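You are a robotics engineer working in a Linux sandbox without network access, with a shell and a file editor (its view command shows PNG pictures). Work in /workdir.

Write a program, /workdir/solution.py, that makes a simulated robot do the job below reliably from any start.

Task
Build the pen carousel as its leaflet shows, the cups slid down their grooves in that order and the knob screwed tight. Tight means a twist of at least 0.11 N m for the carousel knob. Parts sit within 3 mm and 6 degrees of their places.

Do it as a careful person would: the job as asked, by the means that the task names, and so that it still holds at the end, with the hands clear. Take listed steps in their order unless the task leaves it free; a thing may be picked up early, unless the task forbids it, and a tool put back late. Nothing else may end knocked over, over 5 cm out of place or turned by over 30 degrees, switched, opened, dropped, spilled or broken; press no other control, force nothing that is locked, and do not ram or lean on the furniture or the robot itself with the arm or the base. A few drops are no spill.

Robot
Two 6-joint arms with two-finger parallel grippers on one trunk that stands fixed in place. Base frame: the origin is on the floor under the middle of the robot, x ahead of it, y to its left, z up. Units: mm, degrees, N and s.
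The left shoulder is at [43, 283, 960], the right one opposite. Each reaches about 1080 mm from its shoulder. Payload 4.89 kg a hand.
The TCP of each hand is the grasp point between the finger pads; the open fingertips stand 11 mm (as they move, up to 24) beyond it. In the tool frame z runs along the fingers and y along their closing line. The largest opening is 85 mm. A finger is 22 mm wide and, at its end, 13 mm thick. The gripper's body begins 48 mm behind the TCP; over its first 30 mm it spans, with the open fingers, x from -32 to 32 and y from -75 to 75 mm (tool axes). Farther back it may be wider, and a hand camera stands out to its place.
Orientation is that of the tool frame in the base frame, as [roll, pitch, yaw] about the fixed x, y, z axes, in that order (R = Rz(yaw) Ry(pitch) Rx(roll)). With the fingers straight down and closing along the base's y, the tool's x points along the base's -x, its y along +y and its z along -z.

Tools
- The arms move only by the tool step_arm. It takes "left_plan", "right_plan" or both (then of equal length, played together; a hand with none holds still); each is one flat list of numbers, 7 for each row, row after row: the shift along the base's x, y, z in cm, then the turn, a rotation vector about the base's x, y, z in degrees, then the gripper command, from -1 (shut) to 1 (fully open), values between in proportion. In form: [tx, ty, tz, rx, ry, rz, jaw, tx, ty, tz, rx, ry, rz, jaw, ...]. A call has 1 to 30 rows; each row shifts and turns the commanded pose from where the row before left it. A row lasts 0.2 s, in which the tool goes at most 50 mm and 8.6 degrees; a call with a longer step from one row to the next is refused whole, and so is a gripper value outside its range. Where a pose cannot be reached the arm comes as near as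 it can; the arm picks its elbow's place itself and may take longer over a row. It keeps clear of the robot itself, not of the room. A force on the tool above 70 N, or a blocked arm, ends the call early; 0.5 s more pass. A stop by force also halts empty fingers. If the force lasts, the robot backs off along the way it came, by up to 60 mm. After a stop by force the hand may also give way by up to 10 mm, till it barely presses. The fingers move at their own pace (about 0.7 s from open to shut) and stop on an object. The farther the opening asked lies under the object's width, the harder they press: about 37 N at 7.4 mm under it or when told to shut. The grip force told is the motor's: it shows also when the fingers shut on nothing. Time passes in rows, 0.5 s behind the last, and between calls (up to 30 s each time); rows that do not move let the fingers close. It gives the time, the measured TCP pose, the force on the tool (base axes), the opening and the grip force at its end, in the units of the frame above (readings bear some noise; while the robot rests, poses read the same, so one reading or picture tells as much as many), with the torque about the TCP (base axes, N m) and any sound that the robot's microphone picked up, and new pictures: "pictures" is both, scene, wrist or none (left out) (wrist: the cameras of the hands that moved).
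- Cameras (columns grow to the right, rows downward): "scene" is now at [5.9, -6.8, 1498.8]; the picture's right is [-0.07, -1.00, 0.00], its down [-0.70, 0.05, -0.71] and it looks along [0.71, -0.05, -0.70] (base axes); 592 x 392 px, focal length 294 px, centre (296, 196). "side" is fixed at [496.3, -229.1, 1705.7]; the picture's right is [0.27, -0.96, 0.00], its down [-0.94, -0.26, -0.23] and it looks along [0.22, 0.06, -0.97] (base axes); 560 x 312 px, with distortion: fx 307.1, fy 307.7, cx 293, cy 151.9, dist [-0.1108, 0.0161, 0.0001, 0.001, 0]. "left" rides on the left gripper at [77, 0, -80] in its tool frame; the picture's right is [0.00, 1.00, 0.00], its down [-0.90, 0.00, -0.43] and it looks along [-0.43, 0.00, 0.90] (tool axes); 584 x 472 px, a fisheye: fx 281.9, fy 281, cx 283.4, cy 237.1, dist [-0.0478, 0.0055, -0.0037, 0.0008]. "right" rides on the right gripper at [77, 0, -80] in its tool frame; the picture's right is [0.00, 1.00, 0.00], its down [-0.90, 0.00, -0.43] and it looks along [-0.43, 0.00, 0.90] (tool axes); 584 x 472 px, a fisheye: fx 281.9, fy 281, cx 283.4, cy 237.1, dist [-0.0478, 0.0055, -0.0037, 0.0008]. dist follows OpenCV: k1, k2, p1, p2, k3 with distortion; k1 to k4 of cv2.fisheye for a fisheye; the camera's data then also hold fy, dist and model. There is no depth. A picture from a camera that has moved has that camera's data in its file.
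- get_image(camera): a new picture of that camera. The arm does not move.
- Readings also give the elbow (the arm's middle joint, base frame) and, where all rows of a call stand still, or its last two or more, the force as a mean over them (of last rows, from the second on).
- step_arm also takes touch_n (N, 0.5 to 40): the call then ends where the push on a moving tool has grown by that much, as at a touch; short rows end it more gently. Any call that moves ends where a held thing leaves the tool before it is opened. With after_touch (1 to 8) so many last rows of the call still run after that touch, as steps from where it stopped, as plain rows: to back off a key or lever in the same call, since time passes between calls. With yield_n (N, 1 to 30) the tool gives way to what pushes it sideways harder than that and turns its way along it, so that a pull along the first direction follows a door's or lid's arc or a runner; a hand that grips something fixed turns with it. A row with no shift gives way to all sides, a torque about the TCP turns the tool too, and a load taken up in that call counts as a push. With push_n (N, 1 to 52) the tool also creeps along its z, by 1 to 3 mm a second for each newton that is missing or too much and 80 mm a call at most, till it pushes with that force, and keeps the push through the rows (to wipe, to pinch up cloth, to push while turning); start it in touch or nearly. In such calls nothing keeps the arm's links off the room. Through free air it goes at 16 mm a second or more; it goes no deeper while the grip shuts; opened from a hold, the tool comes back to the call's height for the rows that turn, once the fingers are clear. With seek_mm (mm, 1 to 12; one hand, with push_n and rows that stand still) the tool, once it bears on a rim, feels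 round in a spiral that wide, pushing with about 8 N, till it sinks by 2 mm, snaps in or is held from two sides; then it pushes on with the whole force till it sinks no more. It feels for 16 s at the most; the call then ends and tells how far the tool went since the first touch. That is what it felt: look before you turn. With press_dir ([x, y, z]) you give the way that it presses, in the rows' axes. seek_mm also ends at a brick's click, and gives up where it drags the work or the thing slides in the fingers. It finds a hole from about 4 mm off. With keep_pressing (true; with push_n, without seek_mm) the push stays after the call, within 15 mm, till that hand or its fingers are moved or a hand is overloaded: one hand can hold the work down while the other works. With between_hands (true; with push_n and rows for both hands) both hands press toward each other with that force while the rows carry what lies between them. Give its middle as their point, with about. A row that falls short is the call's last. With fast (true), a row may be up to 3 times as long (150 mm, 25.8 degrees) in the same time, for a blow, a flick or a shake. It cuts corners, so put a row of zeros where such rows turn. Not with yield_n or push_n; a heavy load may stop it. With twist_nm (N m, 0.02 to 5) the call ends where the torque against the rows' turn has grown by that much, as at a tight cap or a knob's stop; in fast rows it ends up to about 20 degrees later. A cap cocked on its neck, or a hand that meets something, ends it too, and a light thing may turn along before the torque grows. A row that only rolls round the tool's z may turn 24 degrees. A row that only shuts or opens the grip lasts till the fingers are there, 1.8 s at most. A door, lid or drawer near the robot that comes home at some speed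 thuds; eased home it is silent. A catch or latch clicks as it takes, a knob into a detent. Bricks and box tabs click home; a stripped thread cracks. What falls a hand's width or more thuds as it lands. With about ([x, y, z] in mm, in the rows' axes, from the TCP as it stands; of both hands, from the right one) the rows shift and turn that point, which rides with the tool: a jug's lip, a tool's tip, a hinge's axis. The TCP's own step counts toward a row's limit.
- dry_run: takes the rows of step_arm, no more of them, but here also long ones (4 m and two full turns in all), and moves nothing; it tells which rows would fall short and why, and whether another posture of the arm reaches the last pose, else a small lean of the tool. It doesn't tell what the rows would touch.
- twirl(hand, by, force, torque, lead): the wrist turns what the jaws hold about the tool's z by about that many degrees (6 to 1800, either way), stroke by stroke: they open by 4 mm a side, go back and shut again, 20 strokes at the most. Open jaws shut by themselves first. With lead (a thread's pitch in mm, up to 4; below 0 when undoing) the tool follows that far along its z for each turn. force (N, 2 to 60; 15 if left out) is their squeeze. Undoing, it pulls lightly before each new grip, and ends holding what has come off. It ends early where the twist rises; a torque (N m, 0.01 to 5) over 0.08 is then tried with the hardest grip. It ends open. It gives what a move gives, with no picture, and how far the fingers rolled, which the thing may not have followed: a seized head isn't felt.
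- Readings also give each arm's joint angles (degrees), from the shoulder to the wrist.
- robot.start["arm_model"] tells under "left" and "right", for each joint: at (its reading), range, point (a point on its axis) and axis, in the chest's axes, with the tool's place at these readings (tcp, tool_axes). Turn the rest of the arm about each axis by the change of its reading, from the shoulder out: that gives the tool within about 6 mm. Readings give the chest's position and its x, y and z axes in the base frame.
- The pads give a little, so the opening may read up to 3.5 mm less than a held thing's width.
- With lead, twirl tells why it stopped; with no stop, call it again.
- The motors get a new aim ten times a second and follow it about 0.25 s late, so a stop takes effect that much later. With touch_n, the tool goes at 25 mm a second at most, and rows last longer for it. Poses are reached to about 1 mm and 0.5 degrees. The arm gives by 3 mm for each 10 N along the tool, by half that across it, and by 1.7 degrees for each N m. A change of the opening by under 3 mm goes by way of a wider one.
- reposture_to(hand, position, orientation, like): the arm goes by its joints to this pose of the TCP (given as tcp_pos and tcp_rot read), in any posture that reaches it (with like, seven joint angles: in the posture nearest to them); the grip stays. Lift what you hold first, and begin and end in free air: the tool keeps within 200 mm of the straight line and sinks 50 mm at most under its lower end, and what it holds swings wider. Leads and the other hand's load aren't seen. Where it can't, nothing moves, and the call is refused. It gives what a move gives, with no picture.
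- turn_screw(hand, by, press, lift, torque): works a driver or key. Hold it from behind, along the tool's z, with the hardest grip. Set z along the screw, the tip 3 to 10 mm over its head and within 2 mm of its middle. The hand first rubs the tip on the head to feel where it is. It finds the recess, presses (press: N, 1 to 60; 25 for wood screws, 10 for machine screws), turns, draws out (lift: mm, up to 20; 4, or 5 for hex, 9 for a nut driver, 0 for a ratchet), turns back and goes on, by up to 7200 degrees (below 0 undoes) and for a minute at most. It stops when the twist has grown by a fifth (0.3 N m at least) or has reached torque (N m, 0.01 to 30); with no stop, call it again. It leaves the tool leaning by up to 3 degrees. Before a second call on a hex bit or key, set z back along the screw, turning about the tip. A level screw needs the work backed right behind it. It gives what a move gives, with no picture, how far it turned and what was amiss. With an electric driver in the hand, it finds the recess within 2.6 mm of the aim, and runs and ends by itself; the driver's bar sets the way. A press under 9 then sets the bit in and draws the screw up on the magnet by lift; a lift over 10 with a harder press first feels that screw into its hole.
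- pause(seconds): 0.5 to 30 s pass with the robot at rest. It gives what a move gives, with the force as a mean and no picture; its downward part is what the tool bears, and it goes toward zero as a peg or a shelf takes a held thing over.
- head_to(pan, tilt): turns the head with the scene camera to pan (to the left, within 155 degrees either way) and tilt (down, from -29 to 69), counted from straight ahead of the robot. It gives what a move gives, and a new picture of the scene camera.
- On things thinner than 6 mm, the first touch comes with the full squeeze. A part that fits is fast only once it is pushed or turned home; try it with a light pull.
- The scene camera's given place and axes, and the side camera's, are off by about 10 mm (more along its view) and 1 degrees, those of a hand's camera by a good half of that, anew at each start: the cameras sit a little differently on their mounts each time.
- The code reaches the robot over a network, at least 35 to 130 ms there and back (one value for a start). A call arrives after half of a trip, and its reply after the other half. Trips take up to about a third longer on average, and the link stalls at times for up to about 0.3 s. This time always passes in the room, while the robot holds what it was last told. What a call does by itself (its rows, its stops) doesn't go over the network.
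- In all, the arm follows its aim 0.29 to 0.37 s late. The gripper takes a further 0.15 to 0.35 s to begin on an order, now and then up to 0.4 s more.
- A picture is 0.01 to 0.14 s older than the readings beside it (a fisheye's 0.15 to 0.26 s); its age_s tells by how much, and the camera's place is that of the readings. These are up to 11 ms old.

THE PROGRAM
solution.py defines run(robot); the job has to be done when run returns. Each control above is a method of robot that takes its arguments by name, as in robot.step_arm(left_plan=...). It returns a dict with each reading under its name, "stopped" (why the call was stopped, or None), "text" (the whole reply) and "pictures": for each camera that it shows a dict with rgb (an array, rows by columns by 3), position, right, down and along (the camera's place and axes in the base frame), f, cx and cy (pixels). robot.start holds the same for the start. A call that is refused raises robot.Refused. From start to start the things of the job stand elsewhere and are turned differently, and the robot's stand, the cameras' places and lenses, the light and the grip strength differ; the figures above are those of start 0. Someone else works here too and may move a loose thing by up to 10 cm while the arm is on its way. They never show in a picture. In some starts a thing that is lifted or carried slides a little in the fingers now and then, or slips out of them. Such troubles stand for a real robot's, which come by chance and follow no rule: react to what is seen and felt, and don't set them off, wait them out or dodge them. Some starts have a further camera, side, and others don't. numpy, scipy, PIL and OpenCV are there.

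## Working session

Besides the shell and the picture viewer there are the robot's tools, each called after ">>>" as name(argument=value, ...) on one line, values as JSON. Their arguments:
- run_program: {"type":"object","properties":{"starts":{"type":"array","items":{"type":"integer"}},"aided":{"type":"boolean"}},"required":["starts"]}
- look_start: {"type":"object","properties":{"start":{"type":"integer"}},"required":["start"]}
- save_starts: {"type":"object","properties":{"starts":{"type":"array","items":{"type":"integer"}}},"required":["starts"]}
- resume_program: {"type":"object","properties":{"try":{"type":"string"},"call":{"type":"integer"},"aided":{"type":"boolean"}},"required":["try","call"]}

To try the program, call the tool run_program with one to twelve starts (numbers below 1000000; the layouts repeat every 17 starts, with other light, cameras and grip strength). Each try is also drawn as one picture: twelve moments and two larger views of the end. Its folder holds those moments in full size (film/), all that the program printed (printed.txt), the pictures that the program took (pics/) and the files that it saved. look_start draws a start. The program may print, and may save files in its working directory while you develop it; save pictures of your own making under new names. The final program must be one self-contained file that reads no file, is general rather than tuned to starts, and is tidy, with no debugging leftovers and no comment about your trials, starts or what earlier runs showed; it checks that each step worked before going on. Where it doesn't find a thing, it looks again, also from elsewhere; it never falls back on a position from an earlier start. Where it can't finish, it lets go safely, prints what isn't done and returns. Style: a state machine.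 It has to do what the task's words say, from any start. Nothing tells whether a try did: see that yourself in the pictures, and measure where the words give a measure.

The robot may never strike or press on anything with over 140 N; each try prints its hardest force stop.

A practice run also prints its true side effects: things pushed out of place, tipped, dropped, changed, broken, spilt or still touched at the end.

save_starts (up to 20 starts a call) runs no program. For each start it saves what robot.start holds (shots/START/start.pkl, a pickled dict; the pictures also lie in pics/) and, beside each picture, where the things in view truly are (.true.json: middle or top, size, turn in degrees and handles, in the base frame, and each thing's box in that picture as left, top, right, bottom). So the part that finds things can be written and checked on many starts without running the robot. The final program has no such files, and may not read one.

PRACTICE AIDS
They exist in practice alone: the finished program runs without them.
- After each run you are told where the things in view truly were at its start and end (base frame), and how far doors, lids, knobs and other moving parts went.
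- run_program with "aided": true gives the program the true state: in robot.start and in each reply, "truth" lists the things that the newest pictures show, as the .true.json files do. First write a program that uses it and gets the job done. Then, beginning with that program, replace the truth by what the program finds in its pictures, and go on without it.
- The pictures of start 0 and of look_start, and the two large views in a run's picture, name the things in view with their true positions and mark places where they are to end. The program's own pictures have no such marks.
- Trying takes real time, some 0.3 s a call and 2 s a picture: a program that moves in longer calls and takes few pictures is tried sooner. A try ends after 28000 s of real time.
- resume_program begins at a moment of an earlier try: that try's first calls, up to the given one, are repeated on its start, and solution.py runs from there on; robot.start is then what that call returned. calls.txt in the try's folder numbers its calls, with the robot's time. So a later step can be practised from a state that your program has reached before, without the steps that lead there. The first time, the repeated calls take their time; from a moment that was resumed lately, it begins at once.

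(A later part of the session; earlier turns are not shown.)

View /workdir/dev/scenes0.png

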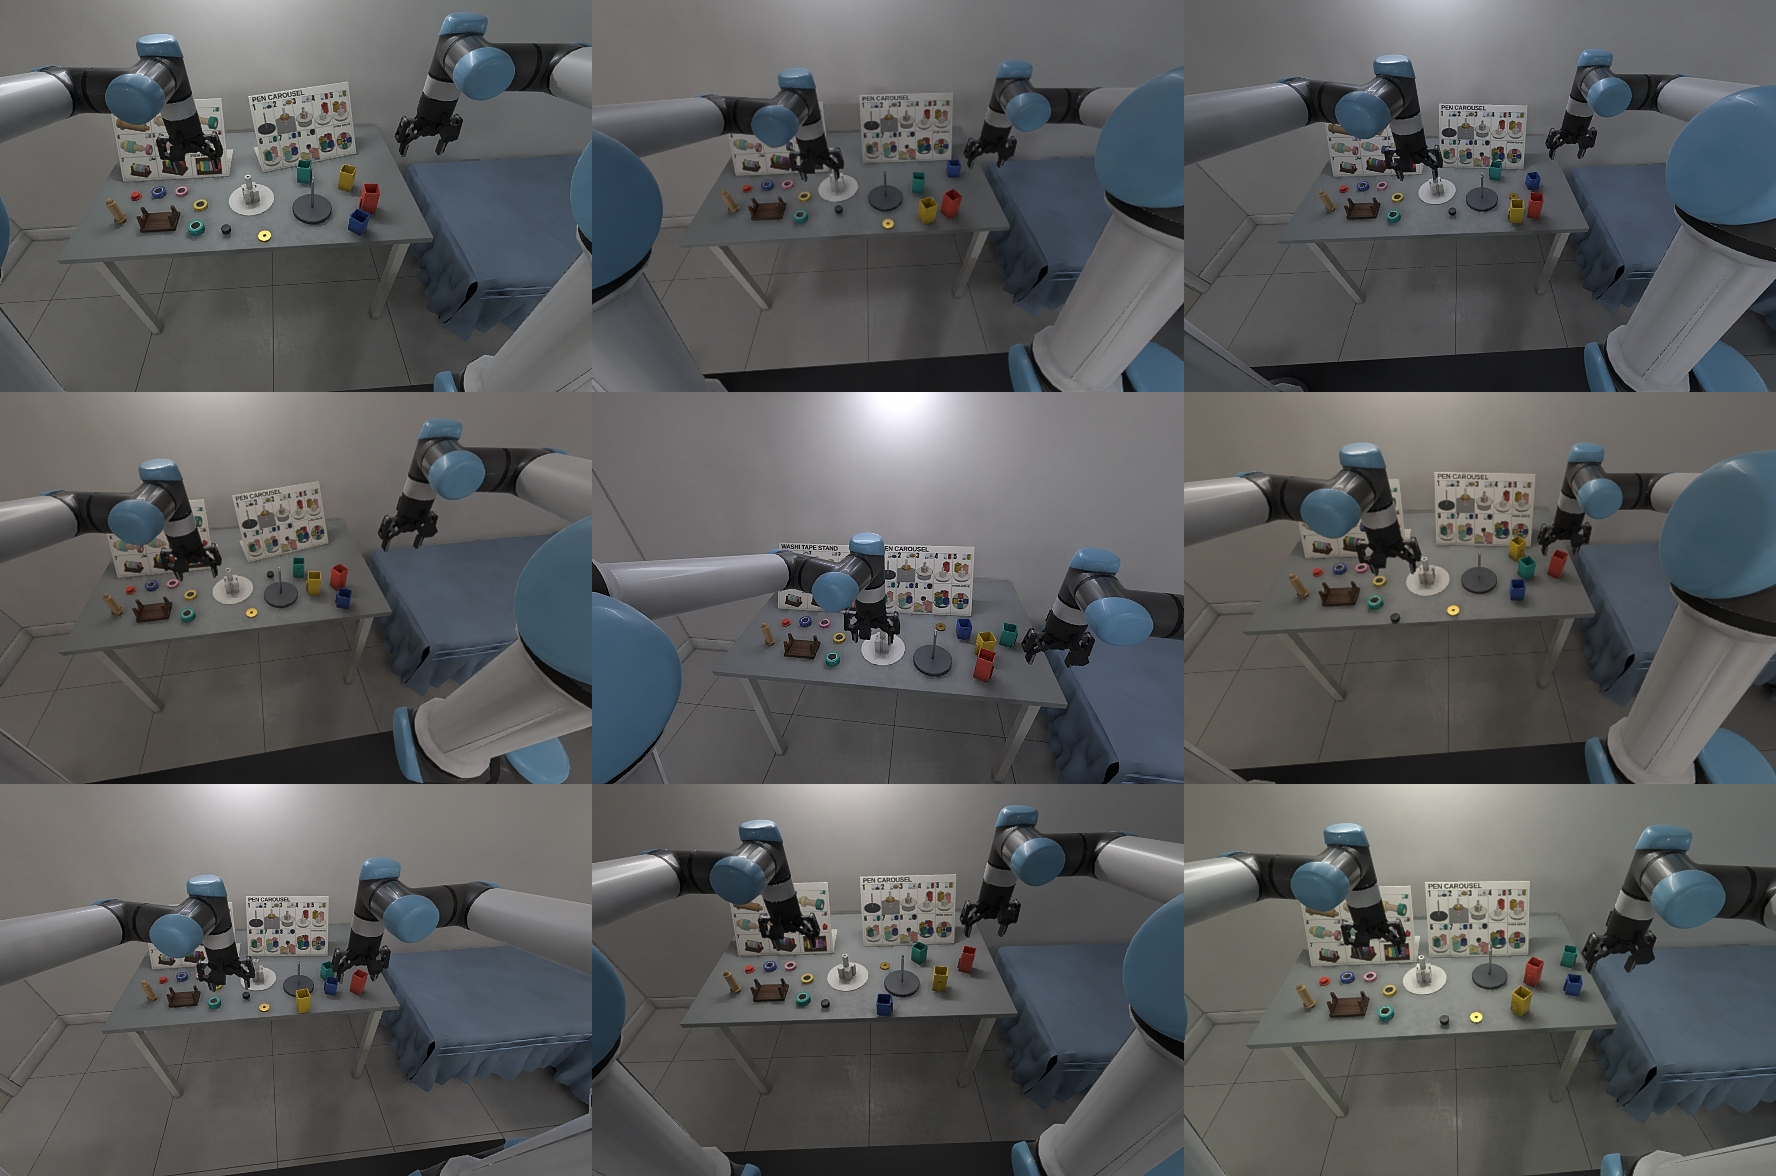

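View /workdir/dev/scenes1.png

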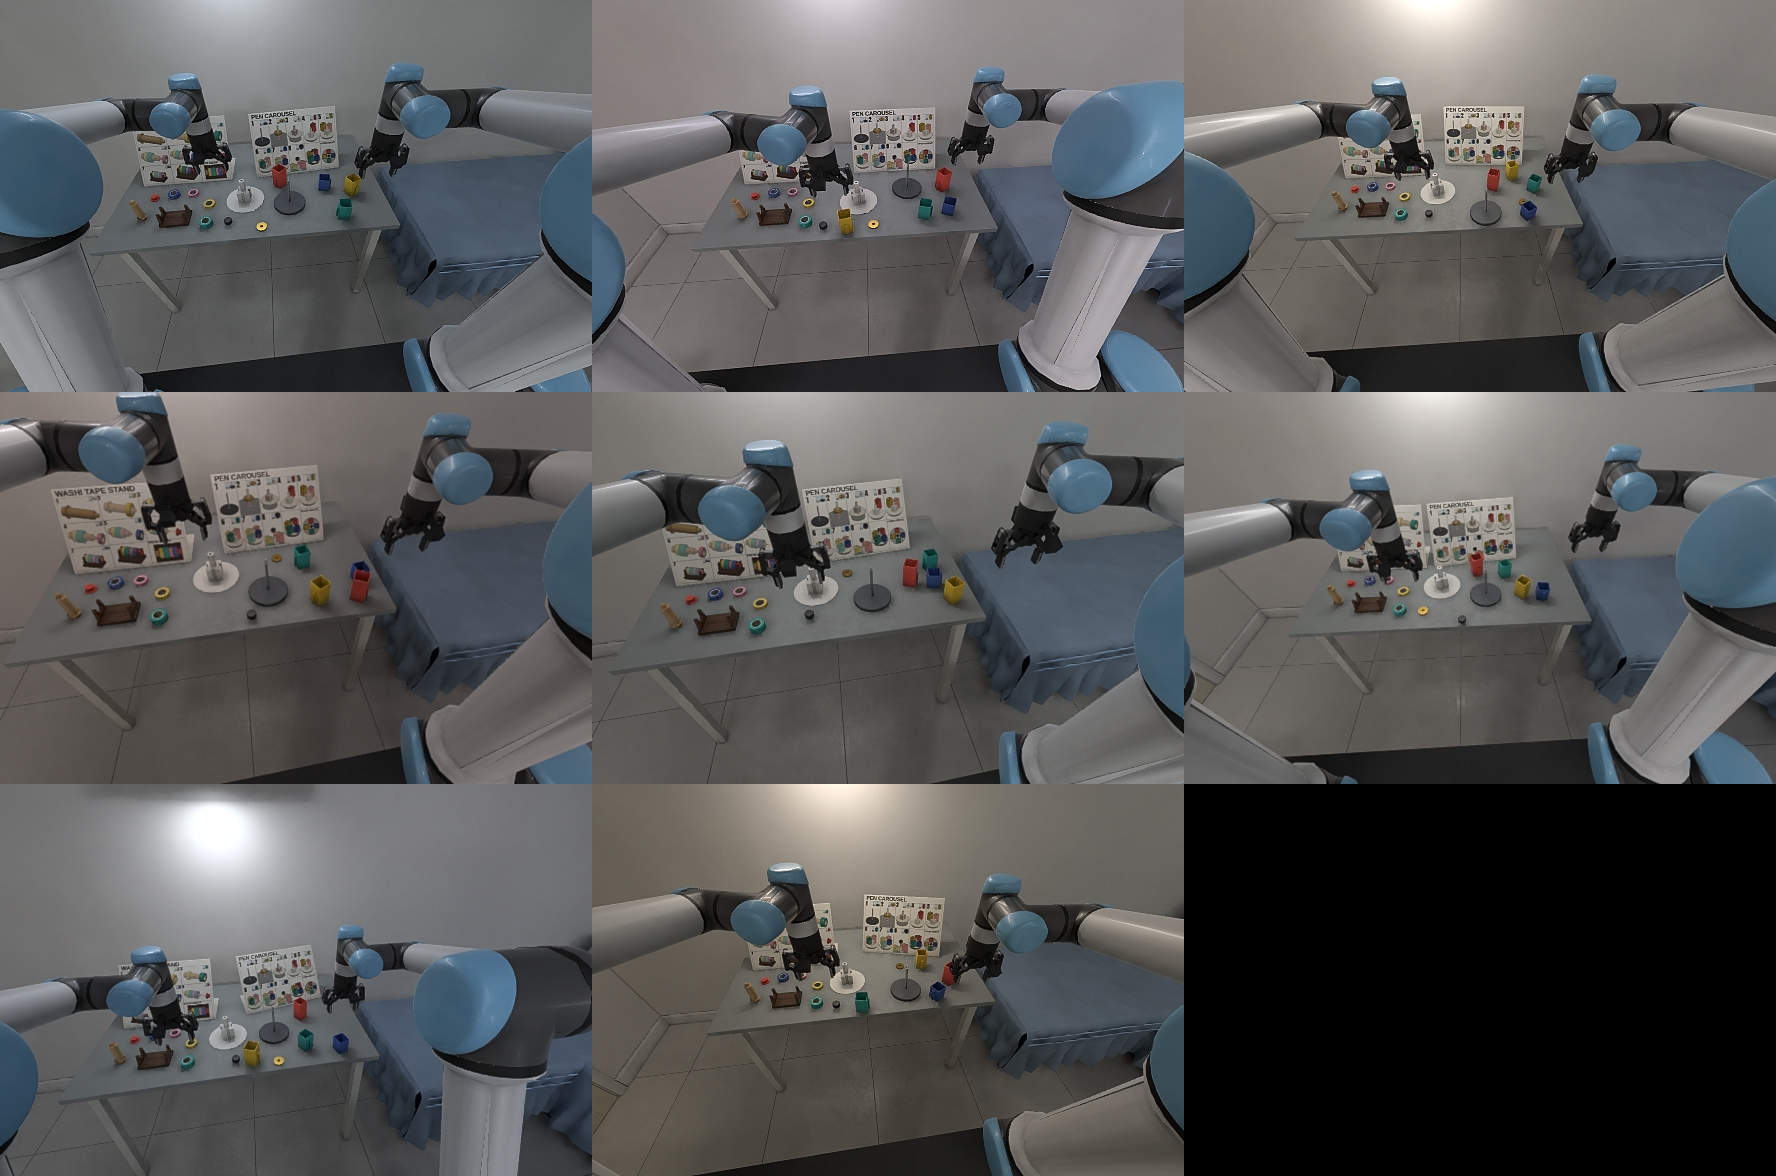

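```bash
cd /workdir; cat > dev/base.py <<'E'
import numpy as np, cv2, pickle
from scipy.spatial.transform import Rotation as Rot
def rpy(r): return Rot.from_euler('xyz', r, degrees=True).as_matrix()
def rv(v): return Rot.from_rotvec(v, degrees=True).as_matrix()
DOWN = rpy([180,0,180])
def down(yaw=0): return rv([0,0,yaw]) @ DOWN
class Dev:
    def __init__(s, robot):
        s.r=robot; s.last=robot.start; s.jaw={'left':1.,'right':1.}; s.n=0
    def pose(s,h): return np.array(s.last[h+'_tcp_pos'],float), rpy(s.last[h+'_tcp_rot'])
    def call(s,name,**kw):
        o=getattr(s.r,name)(**kw)
        if 'left_tcp_pos' in o: s.last=o
        return o
    def move(s,h,p=None,R=None,jaw=None,step=45,rstep=8,hold=0,**kw):
        p0,R0=s.pose(h)
        p=p0 if p is None else np.array(p,float); R=R0 if R is None else R
        if jaw is not None: s.jaw[h]=jaw
        d=p-p0; w=Rot.from_matrix(R@R0.T).as_rotvec(degrees=True)
        n=max(1,int(np.ceil(max(np.linalg.norm(d)/step,np.linalg.norm(w)/rstep))))
        rows=[[*(d/n/10),*(w/n),s.jaw[h]]]*n+[[0]*6+[s.jaw[h]]]*hold
        while rows:
            o=s.call('step_arm',**{h+'_plan':[float(x) for r in rows[:30] for x in r]},**kw); rows=rows[30:]
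            if o['stopped']: break
        p1,R1=s.pose(h)
        print(h,'t',o['time'],'->',p.round(1),'err',(p1-p).round(1),Rot.from_matrix(R1@R.T).as_rotvec(degrees=True).round(1),'F',o[h+'_wrist_force'],'M',o[h+'_moment'],'w',o[h+'_gripper_width'],o[h+'_grip_force'],o['stopped'] or '')
        return o
    def pic(s,cam,name=None):
        o=s.r.get_image(camera=cam); P=o['pictures'][cam]
        name=name or f'v{s.n:02d}'; s.n+=1
        pickle.dump(dict(pic=P,last={k:v for k,v in s.last.items() if k!='pictures'},truth=o.get('truth')),open(name+'.pkl','wb'))
        return P
CAM=np.array([77.,0,-80])
def cam_pose(campos,look,yaw=0):
    """tool pose with camera at campos, pitched so that it looks `look` degrees up from straight down"""
    R=rv([0,0,yaw])@rv([0,-(look-25.46),0])@DOWN
    return np.array(campos)-R@CAM,R
E
cat dev/base.py > solution.py; cat >> solution.py <<'E'
def run(robot):
    d=Dev(robot)
    o=d.move('left',[500,450,1100]); print(o['text'])
    h='right'
    for y in (-90,):
        p,R=cam_pose([780,y,1020],65); d.move(h,p,R); d.pic(h)
    for z in (990,900):
      for y in (-210,-90,30):
        p,R=cam_pose([880 if z>950 else 860,y,z+30],65); 
        if z<950: p,R=cam_pose([860,y,930],55)
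        d.move(h,p,R); d.pic(h)
E
```

```text
(no output)
```

>>> look_start(start=0)

```text
time: 0.0
left_tcp_pos: [614.8, 217.6, 1039.0]
left_tcp_rot: [180.0, 0.0, 179.9]
left_wrist_force: [-0.4, 0.2, 0.6]
left_moment: [0.01, 0.0, 0.0]
left_gripper_width: 85.1
left_grip_force: 0.0
left_joint angles: [6.9, 12.8, 0.0, 91.0, 103.8, 90.0, 6.9]
left_elbow: [153.3, 400.1, 1374.9]
right_tcp_pos: [605.6, -352.3, 1061.6]
right_tcp_rot: [180.0, 0.0, 179.9]
right_wrist_force: [-0.3, 0.0, 0.2]
right_moment: [0.0, -0.01, -0.02]
right_gripper_width: 85.2
right_grip_force: 0.0
right_joint angles: [-7.0, 6.7, 0.0, 94.9, 101.6, 90.0, -7.0]
right_elbow: [110.5, -420.9, 1382.4]
chest position: [0.0, 0.0, 959.9]
chest axes: [[1.0, -0.0004, 0.0], [0.0004, 1.0, 0.0], [0.0, 0.0, 1.0]]
head pan, tilt: [-4.3, 44.8]
pictures: runs/002_start0/pics/000_scene.png, runs/002_start0/pics/000_right.png, runs/002_start0/pics/000_left.png, runs/002_start0/pics/000_side.png
```

>>> run_program(starts=[0])

```text
start 0: the program ran to its end; ended at 15 s after 15 calls; force stops 0; side effects: none; picture: runs/003_start0/film.png
truly, at the start (base frame, mm): carousel foot middle [734.0, -96.0, 805.0], turned -98.0 degrees; bearing ring middle [623.0, 72.0, 734.0], turned -10.0 degrees; carousel turntable middle [804.0, 122.0, 786.0], turned -73.0 degrees; red pen cup middle [725.0, -292.0, 780.0], turned -96.0 degrees; yellow pen cup middle [849.0, -241.0, 774.0], turned 151.0 degrees; teal pen cup middle [904.0, -85.0, 768.0], turned 76.0 degrees; blue pen cup middle [639.0, -237.0, 762.0], turned -132.0 degrees; carousel knob middle [654.0, 199.0, 743.0], turned 172.0 degrees; teal washi tape roll middle [670.0, 300.0, 742.0], turned -90.0 degrees; yellow washi tape roll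 middle [780.0, 305.0, 737.0], turned -90.0 degrees; tape stand middle [710.0, 430.0, 761.0], turned -90.0 degrees; pink washi tape roll middle [860.0, 390.0, 737.0], turned -90.0 degrees
truly, at the end (base frame, mm): carousel foot middle [734.0, -96.0, 805.0], turned -98.0 degrees; bearing ring middle [623.0, 72.0, 734.0], turned -10.0 degrees; carousel turntable middle [804.0, 122.0, 786.0], turned -73.0 degrees; red pen cup middle [725.0, -292.0, 780.0], turned -96.0 degrees; yellow pen cup middle [849.0, -241.0, 774.0], turned 151.0 degrees; teal pen cup middle [904.0, -85.0, 768.0], turned 76.0 degrees; blue pen cup middle [639.0, -237.0, 762.0], turned -132.0 degrees; carousel knob middle [654.0, 199.0, 743.0], turned 172.0 degrees; carousel leaflet middle [1098.0, -98.0, 863.0], turned -76.0 degrees; yellow washi tape roll middle [780.0, 305.0, 737.0], turned -90.0 degrees; pink washi tape roll middle [860.0, 390.0, 737.0], turned -90.0 degrees; tape stand leaflet middle [1039.0, 430.0, 863.0], turned -90.0 degrees; tape stand middle [710.0, 430.0, 761.0], turned -90.0 degrees; tape spindle middle [730.0, 570.0, 783.0], turned -90.0 degrees; teal washi tape roll middle [670.0, 300.0, 742.0], turned -90.0 degrees
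left t 1.9 -> [ 500.  450. 1100.] err [-3.4 -2.4 -2.1] [-0.2 -0.1 -0. ] F [-0.6, 0.8, -0.2] M [0.0, 0.01, -0.01] w 85.1 0.1 
time: 1.9
left_tcp_pos: [496.6, 447.6, 1097.9]
left_tcp_rot: [-179.8, 0.1, 179.9]
left_wrist_force: [-0.6, 0.8, -0.2]
left_moment: [0.0, 0.01, -0.01]
left_gripper_width: 85.1
left_grip_force: 0.1
left_joint angles: [-21.6, -10.1, 0.0, 105.7, 95.7, 89.7, -21.7]
left_elbow: [-6.8, 384.8, 1378.3]
right_tcp_pos: [605.7, -352.1, 1061.5]
right_tcp_rot: [180.0, 0.0, 180.0]
right_wrist_force: [0.0, 0.5, 0.3]
right_moment: [0.01, -0.01, -0.02]
right_gripper_width: 85.2
right_grip_force: 0.1
right_joint angles: [-7.0, 6.6, 0.0, 94.9, 101.6, 90.0, -7.0]
right_elbow: [110.5, -420.9, 1382.4]
left joints allow a turn about the tool's z of: [150.0, -190.0]
chest position: [0.0, 0.0, 959.9]
chest axes: [[1.0, 0.0001, 0.0], [-0.0001, 1.0, 0.0], [0.0, 0.0, 1.0]]
head pan, tilt: [-4.3, 44.8]
right t 4.4 -> [ 890.3  -90.  1007.3] err [-2.3 -0.8  2.7] [-0.1  0.2 -0.3] F [0.6, -0.5, -0.8] M [0.02, 0.0, 0.01] w 85.2 0.1 
right t 6.0 -> [ 990.3 -210.  1007.3] err [ 1.3  0.7 -2.5] [-0.1 -0.2  0.3] F [0.1, 0.4, 0.2] M [-0.02, 0.04, 0.05] w 85.2 0.1 
right t 7.3 -> [ 990.3  -90.  1007.3] err [ 0.1 -0.9 -1.1] [-0.2 -0.1 -0.3] F [0.2, -0.6, 0.3] M [-0.03, 0.0, -0.01] w 85.2 0.1 
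right t 8.8 -> [ 990.3   30.  1007.3] err [ -0.3 -15.8  -0.6] [0.5 0.  0.4] F [-0.4, 0.0, -0.4] M [0.0, 0.03, 0.02] w 85.2 0.1 
right t 11.8 -> [ 966.4 -210.   898.4] err [1.  3.1 1. ] [-0.1 -0.2  0.1] F [0.3, -0.4, -0.2] M [0.01, -0.01, 0.0] w 85.2 0.0 
right t 14.0 -> [966.4 -90.  898.4] err [-1.4 -1.  -2.3] [ 0.  -0.2  0.1] F [-0.3, 0.1, 0.0] M [0.03, 0.05, 0.0] w 85.2 0.0 
right t 15.4 -> [966.4  30.  898.4] err [-0.7 -0.9  0.2] [ 0.   0.  -0.4] F [0.9, 0.2, -0.6] M [-0.02, 0.02, -0.02] w 85.2 0.0
```

```bash
cd /workdir; ls -R runs/003_start0; cat runs/003_start0/calls.txt | cut -c1-200; cat > dev/cam.py <<'E'
import numpy as np, cv2, pickle
from PIL import Image
def project(P,X):
    X=np.asarray(X,float)-P['position']
    x,y,z=X@P['right'],X@P['down'],X@P['along']
    if P.get('model')=='fisheye':
        r=np.hypot(x,y); th=np.arctan2(r,z); k=P['dist']
        td=th*(1+k[0]*th**2+k[1]*th**4+k[2]*th**6+k[3]*th**8); s=td/np.maximum(r,1e-9)
        return np.stack([P['cx']+P['f']*x*s,P['cy']+P['fy']*y*s],-1)
    x,y=x/z,y/z
    if P.get('model')=='radial':
        k=P['dist']; r2=x*x+y*y; g=1+k[0]*r2+k[1]*r2**2
        x,y=x*g,y*g
    return np.stack([P['cx']+P['f']*x,P['cy']+P.get('fy',P['f'])*y],-1)
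def plane(P,o,u,v,w,h,res):
    a,b=np.meshgrid((np.arange(int(w/res))+.5)*res-w/2,(np.arange(int(h/res))+.5)*res-h/2)
    uv=project(P,np.array(o)+a[...,None]*np.array(u)+b[...,None]*np.array(v)).astype(np.float32)
    return cv2.remap(P['rgb'],uv[...,0],uv[...,1],cv2.INTER_CUBIC)
def load(f): return pickle.load(open(f,'rb'))
E
python3 - <<'E'
import sys; sys.path.insert(0,'dev')
from cam import *
import glob
fs=sorted(glob.glob('runs/003_start0/**/v*.pkl',recursive=True)); print(fs)
ims=[load(f)['pic']['rgb'][::-1,::-1] for f in fs]
Image.fromarray(np.vstack([np.hstack(ims[1:4][::-1]),np.hstack(ims[4:7][::-1])])).save('dev/a.png')
E
```

```text
runs/003_start0:
calls.txt
film
film.png
pics
printed.txt
solution.py
v00.pkl
v01.pkl
v02.pkl
v03.pkl
v04.pkl
v05.pkl
v06.pkl

runs/003_start0/film:
00_0s.png
01_0s.png
02_6s.png
03_6s.png
04_6s.png
05_6s.png
06_12s.png
07_12s.png
08_12s.png
09_12s.png
10_15s.png
11_15s.png

runs/003_start0/pics:
000_left.json
000_left.png
000_right.json
000_right.png
000_scene.json
000_scene.png
000_side.json
000_side.png
003_right.json
003_right.png
006_right.json
006_right.png
008_right.json
008_right.png
010_right.json
010_right.png
013_right.json
013_right.png
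015_right.json
015_right.png
017_right.json
017_right.png
1 1.9 s step_arm
2 4.4 s step_arm
3 4.5 s get_image
4 6.0 s step_arm
5 6.0 s get_image
6 7.3 s step_arm
7 7.4 s get_image
8 8.8 s step_arm
9 8.9 s get_image
10 11.8 s step_arm
11 11.9 s get_image
12 14.0 s step_arm
13 14.1 s get_image
14 15.4 s step_arm
15 15.4 s get_image
['runs/003_start0/v00.pkl', 'runs/003_start0/v01.pkl', 'runs/003_start0/v02.pkl', 'runs/003_start0/v03.pkl', 'runs/003_start0/v04.pkl', 'runs/003_start0/v05.pkl', 'runs/003_start0/v06.pkl']
```

View /workdir/dev/a.png

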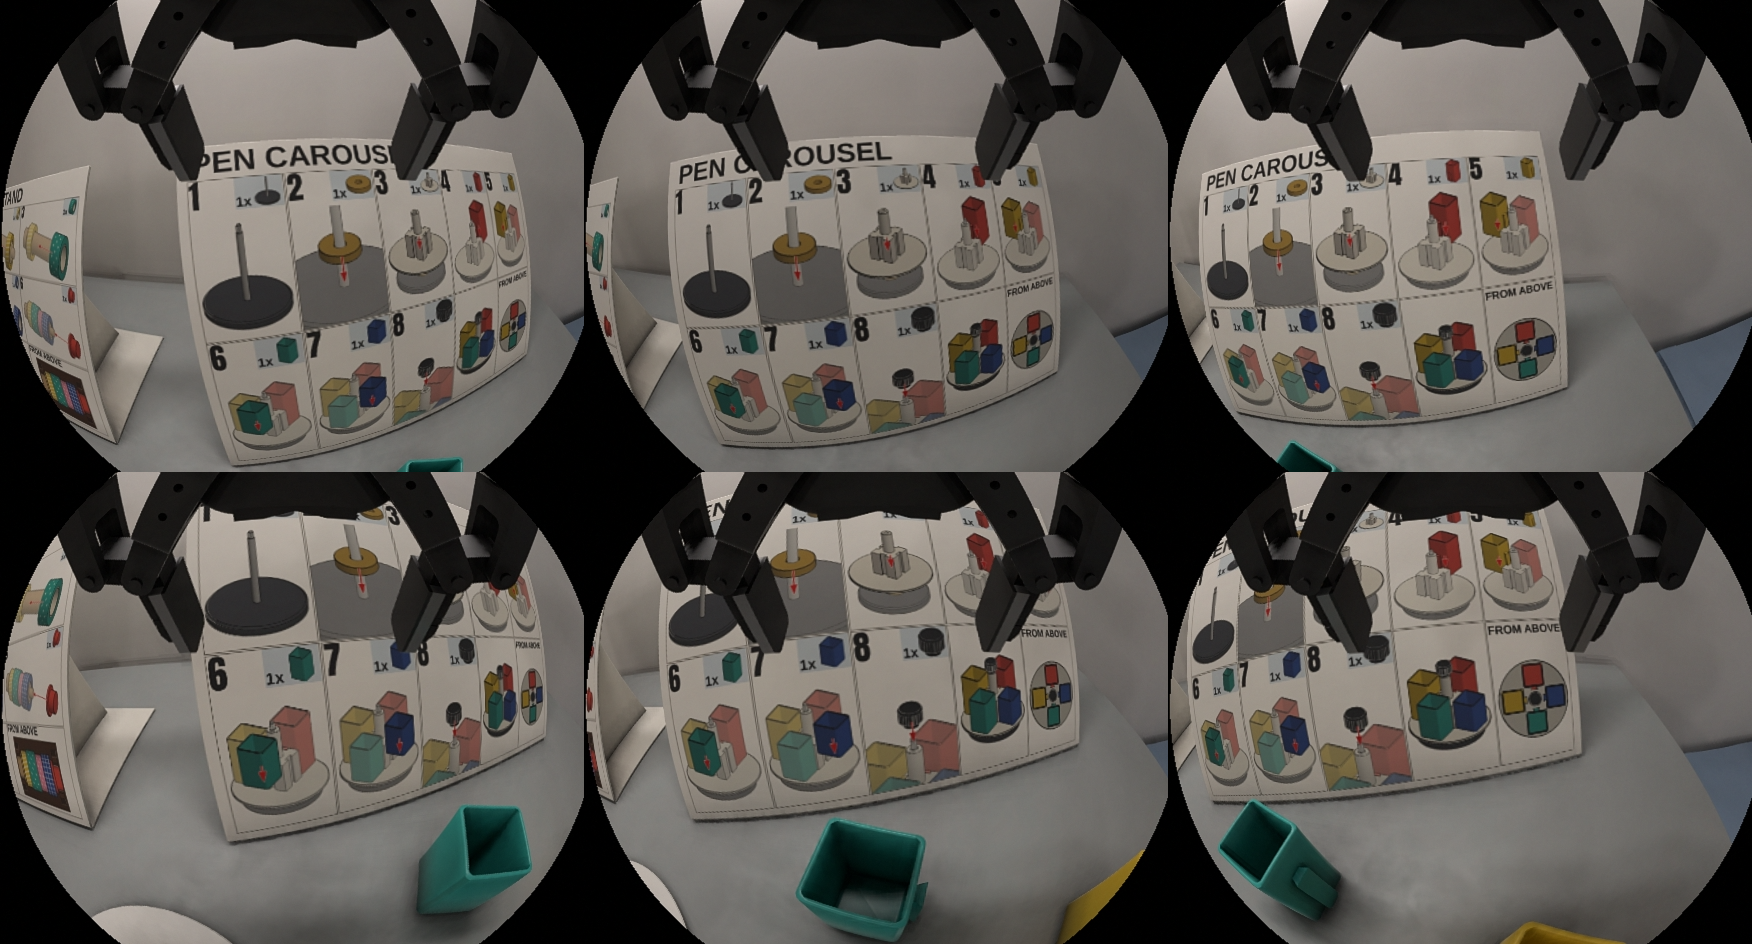

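```bash
cd /workdir; cat dev/base.py > solution.py; cat >> solution.py <<'E'
def run(robot):
    d=Dev(robot)
    def view(h,tgt,dist,look,yaw,name):
        a=rv([0,0,yaw])@np.array([np.sin(np.radians(look)),0,-np.cos(np.radians(look))])
        p,R=cam_pose(np.array(tgt)-dist*a,look,yaw)
        d.move(h,p,R,hold=2); d.pic(h,name)
    d.move('right',[500,-450,1100])
    h='left'
    view(h,[804,122,842],135,0,0,'t0')
    view(h,[804,122,842],130,0,60,'t1')
    view(h,[804,122,800],150,30,60,'t2')
    view(h,[804,122,800],150,30,0,'t3')
    view(h,[804,122,790],130,55,17,'t4')
    view(h,[804,122,790],130,55,-28,'t5')
    view(h,[804,122,800],160,30,-60,'t6')
    view(h,[654,199,755],150,0,0,'k0')
    view(h,[654,199,745],130,45,0,'k1')
    d.move(h,[623,72,900],down(0))
    view(h,[623,72,739],150,0,0,'r0')
    view(h,[623,72,739],130,45,-20,'r1')
    d.move(h,[600,100,1000],down(0))
    d.move(h,[500,400,1050],down(0))
    h='right'
    view(h,[734,-96,881],135,0,0,'f0')
    view(h,[734,-96,870],110,50,0,'f1')
    view(h,[734,-96,830],150,70,0,'f2')
    d.move(h,[700,-200,1000],down(0))
    view(h,[725,-292,830],135,0,0,'c0')
    view(h,[639,-237,794],135,0,0,'c1')
    view(h,[639,-237,770],130,50,-42,'c2')
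    view(h,[639,-237,770],130,50,0,'c3')
    d.move(h,[700,-200,1000],down(0))
    view(h,[849,-241,818],135,0,0,'c4')
    view(h,[904,-85,806],135,0,0,'c5')
E
```

```text
(no output)
```

>>> run_program(starts=[0], aided=true)

```text
start 0: the program ran to its end; ended at 57 s after 46 calls; force stops 0; side effects: none; picture: runs/004_start0/film.png
truly, at the start (base frame, mm): carousel foot middle [734.0, -96.0, 805.0], turned -98.0 degrees; bearing ring middle [623.0, 72.0, 734.0], turned -10.0 degrees; carousel turntable middle [804.0, 122.0, 786.0], turned -73.0 degrees; red pen cup middle [725.0, -292.0, 780.0], turned -96.0 degrees; yellow pen cup middle [849.0, -241.0, 774.0], turned 151.0 degrees; teal pen cup middle [904.0, -85.0, 768.0], turned 76.0 degrees; blue pen cup middle [639.0, -237.0, 762.0], turned -132.0 degrees; carousel knob middle [654.0, 199.0, 743.0], turned 172.0 degrees; teal washi tape roll middle [670.0, 300.0, 742.0], turned -90.0 degrees; yellow washi tape roll middle [780.0, 305.0, 737.0], turned -90.0 degrees; tape stand middle [710.0, 430.0, 761.0], turned -90.0 degrees; pink washi tape roll middle [860.0, 390.0, 737.0], turned -90.0 degrees
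truly, at the end (base frame, mm): carousel foot middle [734.0, -96.0, 805.0], turned -98.0 degrees; bearing ring middle [623.0, 72.0, 734.0], turned -10.0 degrees; carousel turntable middle [804.0, 122.0, 786.0], turned -73.0 degrees; red pen cup middle [718.0, -255.0, 755.0], turned -41.0 degrees; yellow pen cup middle [849.0, -241.0, 774.0], turned 151.0 degrees; teal pen cup middle [904.0, -85.0, 768.0], turned 76.0 degrees; blue pen cup middle [609.0, -216.0, 762.0], turned -134.0 degrees; carousel knob middle [654.0, 199.0, 743.0], turned 172.0 degrees; carousel leaflet middle [1098.0, -98.0, 863.0], turned -76.0 degrees; teal washi tape roll middle [670.0, 300.0, 742.0], turned -90.0 degrees; tape stand middle [710.0, 430.0, 761.0], turned -90.0 degrees; tape spindle middle [730.0, 570.0, 783.0], turned -90.0 degrees; yellow washi tape roll middle [780.0, 305.0, 737.0], turned -90.0 degrees
[0.3 0.1 0.1] F [0.4, 0.0, -1.4] M [0.02, -0.02, -0.01] w 85.1 0.1 
left t 18.0 -> [805.5 119.3 864.9] err [ 0.2 -0.2  0.4] [-0.1 -0.1 -0.2] F [0.8, 0.7, 0.3] M [0.0, 0.01, -0.01] w 85.1 0.1 
left t 20.9 -> [689.1 199.  799.7] err [ 0.2  1.7 -1.1] [-0.1  0.   0.1] F [-0.4, -1.2, 0.0] M [0.0, 0.01, 0.03] w 85.1 0.0 
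left t 23.3 -> [661.4 199.  787.3] err [-0.8 -0.7  0.4] [-0.  -0.2 -0. ] F [0.7, -0.4, 0.2] M [-0.01, -0.02, 0.0] w 85.1 0.1 
left t 24.9 -> [623.  72. 900.] err [ 1.4 -0.5  0.8] [0.1 0.1 0.1] F [-0.4, -0.5, -0.1] M [0.0, -0.02, 0.01] w 85.1 0.1 
left t 26.8 -> [658.1  72.  783.7] err [-0.5  0.8  0.3] [-0.1 -0.1  0. ] F [-0.2, -0.1, -0.1] M [-0.01, -0.02, -0.01] w 85.1 0.0 
left t 29.3 -> [630.   69.5 781.3] err [-0.7 -1.  -1.2] [ 0.1  0.2 -0.1] F [0.1, -1.9, -0.6] M [-0.02, 0.02, -0.01] w 85.1 0.1 
left t 31.3 -> [ 600.  100. 1000.] err [-0.1  1.2  0.5] [ 0.2 -0.3 -0.1] F [-0.6, 0.0, -0.4] M [0.02, -0.02, 0.01] w 85.1 0.1 
left t 33.7 -> [ 500.  400. 1050.] err [-0.5 -0.8 -1.3] [-0.2  0.  -0.1] F [-1.0, 0.1, -0.2] M [0.01, -0.02, 0.01] w 85.1 0.1 
right t 37.1 -> [769.1 -96.  910.7] err [ 1.8 -2.5  2. ] [ 0.   0.  -0.2] F [0.2, -0.5, -0.9] M [-0.01, 0.02, 0.0] w 85.2 0.1 
right t 39.6 -> [753.  -96.  899.9] err [-0.4  2.   0.7] [-0.2 -0.2  0.1] F [-0.4, 0.9, -0.3] M [0.02, -0.01, -0.03] w 85.2 0.2 
right t 41.4 -> [704.  -96.  878.3] err [-0.4  0.2  0. ] [ 0.   0.1 -0.1] F [0.2, -0.5, 0.6] M [0.04, 0.01, -0.01] w 85.2 0.1 
right t 43.4 -> [ 700. -200. 1000.] err [ 0.8  0.4 -0.4] [ 0.3 -0.2  0.1] F [0.0, -1.0, -0.6] M [0.0, -0.02, -0.05] w 85.2 0.0 
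right t 45.2 -> [ 760.1 -292.   859.7] err [-0.2 -0.6  0. ] [-0.3  0.   0.2] F [-0.4, -0.5, 0.3] M [0.02, -0.03, 0.0] w 85.2 0.0 
right t 47.0 -> [ 674.1 -237.   823.7] err [ 2.3 -1.6 12.8] [-2.4 -0.9 -0. ] F [4.0, -6.5, 29.6] M [-1.46, -0.21, 0.19] w 87.1 4.3 
right t 49.8 -> [ 641.7 -239.5  812.8] err [ -2.4   1.6 -13.5] [ 2.1 -0.2  1.7] F [0.5, 0.3, 0.3] M [0.0, -0.02, 0.01] w 85.2 0.1 
right t 52.2 -> [ 642.7 -237.   812.8] err [ 0.5 -0.1  0.1] [ 0.2 -0.3  0.1] F [0.4, 0.0, -0.4] M [0.02, 0.01, 0.02] w 85.2 0.0 
right t 54.1 -> [ 700. -200. 1000.] err [0.3 2.2 0.2] [-0.   0.  -0.1] F [0.4, -0.5, -0.1] M [0.0, -0.01, 0.02] w 85.2 0.2 
right t 56.2 -> [ 884.1 -241.   847.7] err [-30.1   2.4  21. ] [ 0.  -3.9  0.1] F [-0.1, 0.2, -0.3] M [-0.03, 0.0, -0.01] w 85.2 0.1 
right t 57.2 -> [939.1 -85.  835.7] err [ -85.  -150.6   31.9] [ 0.  -3.9  0.1] F [0.1, -0.5, 1.1] M [0.0, -0.02, -0.02] w 85.2 0.0
```

```bash
cd /workdir; cat > dev/tile.py <<'E'
import sys; sys.path.insert(0,'dev')
from cam import *
def tile(ims,cols):
    h=max(i.shape[0] for i in ims); w=max(i.shape[1] for i in ims)
    out=np.zeros((h*((len(ims)+cols-1)//cols),w*cols,3),np.uint8)
    for k,i in enumerate(ims):
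        if i.ndim==2: i=np.dstack([i]*3)
        out[(k//cols)*h:(k//cols)*h+i.shape[0],(k%cols)*w:(k%cols)*w+i.shape[1]]=i
    return out
if __name__=='__main__':
    d=sys.argv[1]; ims=[]
    for n in sys.argv[2:]:
        im=load(f'{d}/{n}.pkl')['pic']['rgb'][::-1,::-1]
        ims.append(cv2.resize(im[95:375,160:440],None,fx=2,fy=2,interpolation=cv2.INTER_CUBIC))
    Image.fromarray(tile(ims,3)).save('dev/a.png')
E
python3 dev/tile.py runs/004_start0 t0 t1 t2 t3 t4 t5; mv dev/a.png dev/b.png; python3 dev/tile.py runs/004_start0 k0 k1 r0 r1 f0 f1 f2 c0 c2; python3 -c "
import pickle;print(pickle.load(open('runs/004_start0/t0.pkl','rb'))['truth'])"
```

```text
[{'name': 'carousel foot', 'centre': [734.0, -96.0, 805.0], 'size': [138.0, 138.0, 151.0], 'yaw': -98.0, 'tilt': 0, 'foot_top_z': [730.0, 881.0]}, {'name': 'bearing ring', 'centre': [623.0, 72.0, 734.0], 'size': [41.0, 41.0, 9.0], 'yaw': -10.0, 'tilt': 0, 'foot_top_z': [730.0, 739.0]}, {'name': 'carousel turntable', 'centre': [804.0, 122.0, 786.0], 'size': [165.0, 165.0, 112.0], 'yaw': -73.0, 'tilt': 0, 'foot_top_z': [730.0, 842.0]}, {'name': 'red pen cup', 'centre': [725.0, -292.0, 780.0], 'size': [56.0, 50.0, 100.0], 'yaw': -96.0, 'tilt': 0, 'foot_top_z': [730.0, 830.0]}, {'name': 'yellow pen cup', 'centre': [849.0, -241.0, 774.0], 'size': [56.0, 50.0, 88.0], 'yaw': 151.0, 'tilt': 0, 'foot_top_z': [730.0, 818.0]}, {'name': 'teal pen cup', 'centre': [904.0, -85.0, 768.0], 'size': [56.0, 50.0, 76.0], 'yaw': 76.0, 'tilt': 0, 'foot_top_z': [730.0, 806.0]}, {'name': 'blue pen cup', 'centre': [639.0, -237.0, 762.0], 'size': [56.0, 50.0, 64.0], 'yaw': -132.0, 'tilt': 0, 'foot_top_z': [730.0, 794.0]}, {'name': 'carousel knob', 'centre': [654.0, 199.0, 743.0], 'size': [31.0, 31.0, 26.0], 'yaw': 172.0, 'tilt': 0, 'foot_top_z':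 [730.0, 755.0]}, {'name': 'yellow washi tape roll', 'centre': [780.0, 305.0, 737.0], 'size': [47.0, 47.0, 15.0], 'yaw': -90.0, 'tilt': 0, 'foot_top_z': [730.0, 745.0]}, {'name': 'teal washi tape roll', 'centre': [670.0, 300.0, 742.0], 'size': [51.0, 51.0, 25.0], 'yaw': -90.0, 'tilt': 0, 'foot_top_z': [730.0, 755.0]}, {'name': 'pink washi tape roll', 'centre': [860.0, 390.0, 737.0], 'size': [45.0, 45.0, 15.0], 'yaw': -90.0, 'tilt': 0, 'foot_top_z': [730.0, 745.0]}, {'name': 'tape stand', 'centre': [710.0, 430.0, 761.0], 'size': [116.0, 80.0, 62.0], 'yaw': -90.0, 'tilt': 0, 'foot_top_z': [730.0, 792.0]}, {'name': 'carousel leaflet', 'centre': [1098.0, -98.0, 863.0], 'size': [420.0, 193.0, 265.0], 'yaw': -76.0, 'tilt': 0, 'foot_top_z': [730.0, 995.0]}, {'name': 'tape stand leaflet', 'centre': [1039.0, 430.0, 863.0], 'size': [420.0, 193.0, 265.0], 'yaw': -90.0, 'tilt': 0, 'foot_top_z': [730.0, 995.0]}, {'name': 'blue washi tape roll', 'centre': [860.0, 475.0, 740.0], 'size': [49.0, 49.0, 20.0], 'yaw': -90.0, 'tilt': 0, 'foot_top_z': [730.0, 750.0]}]
```

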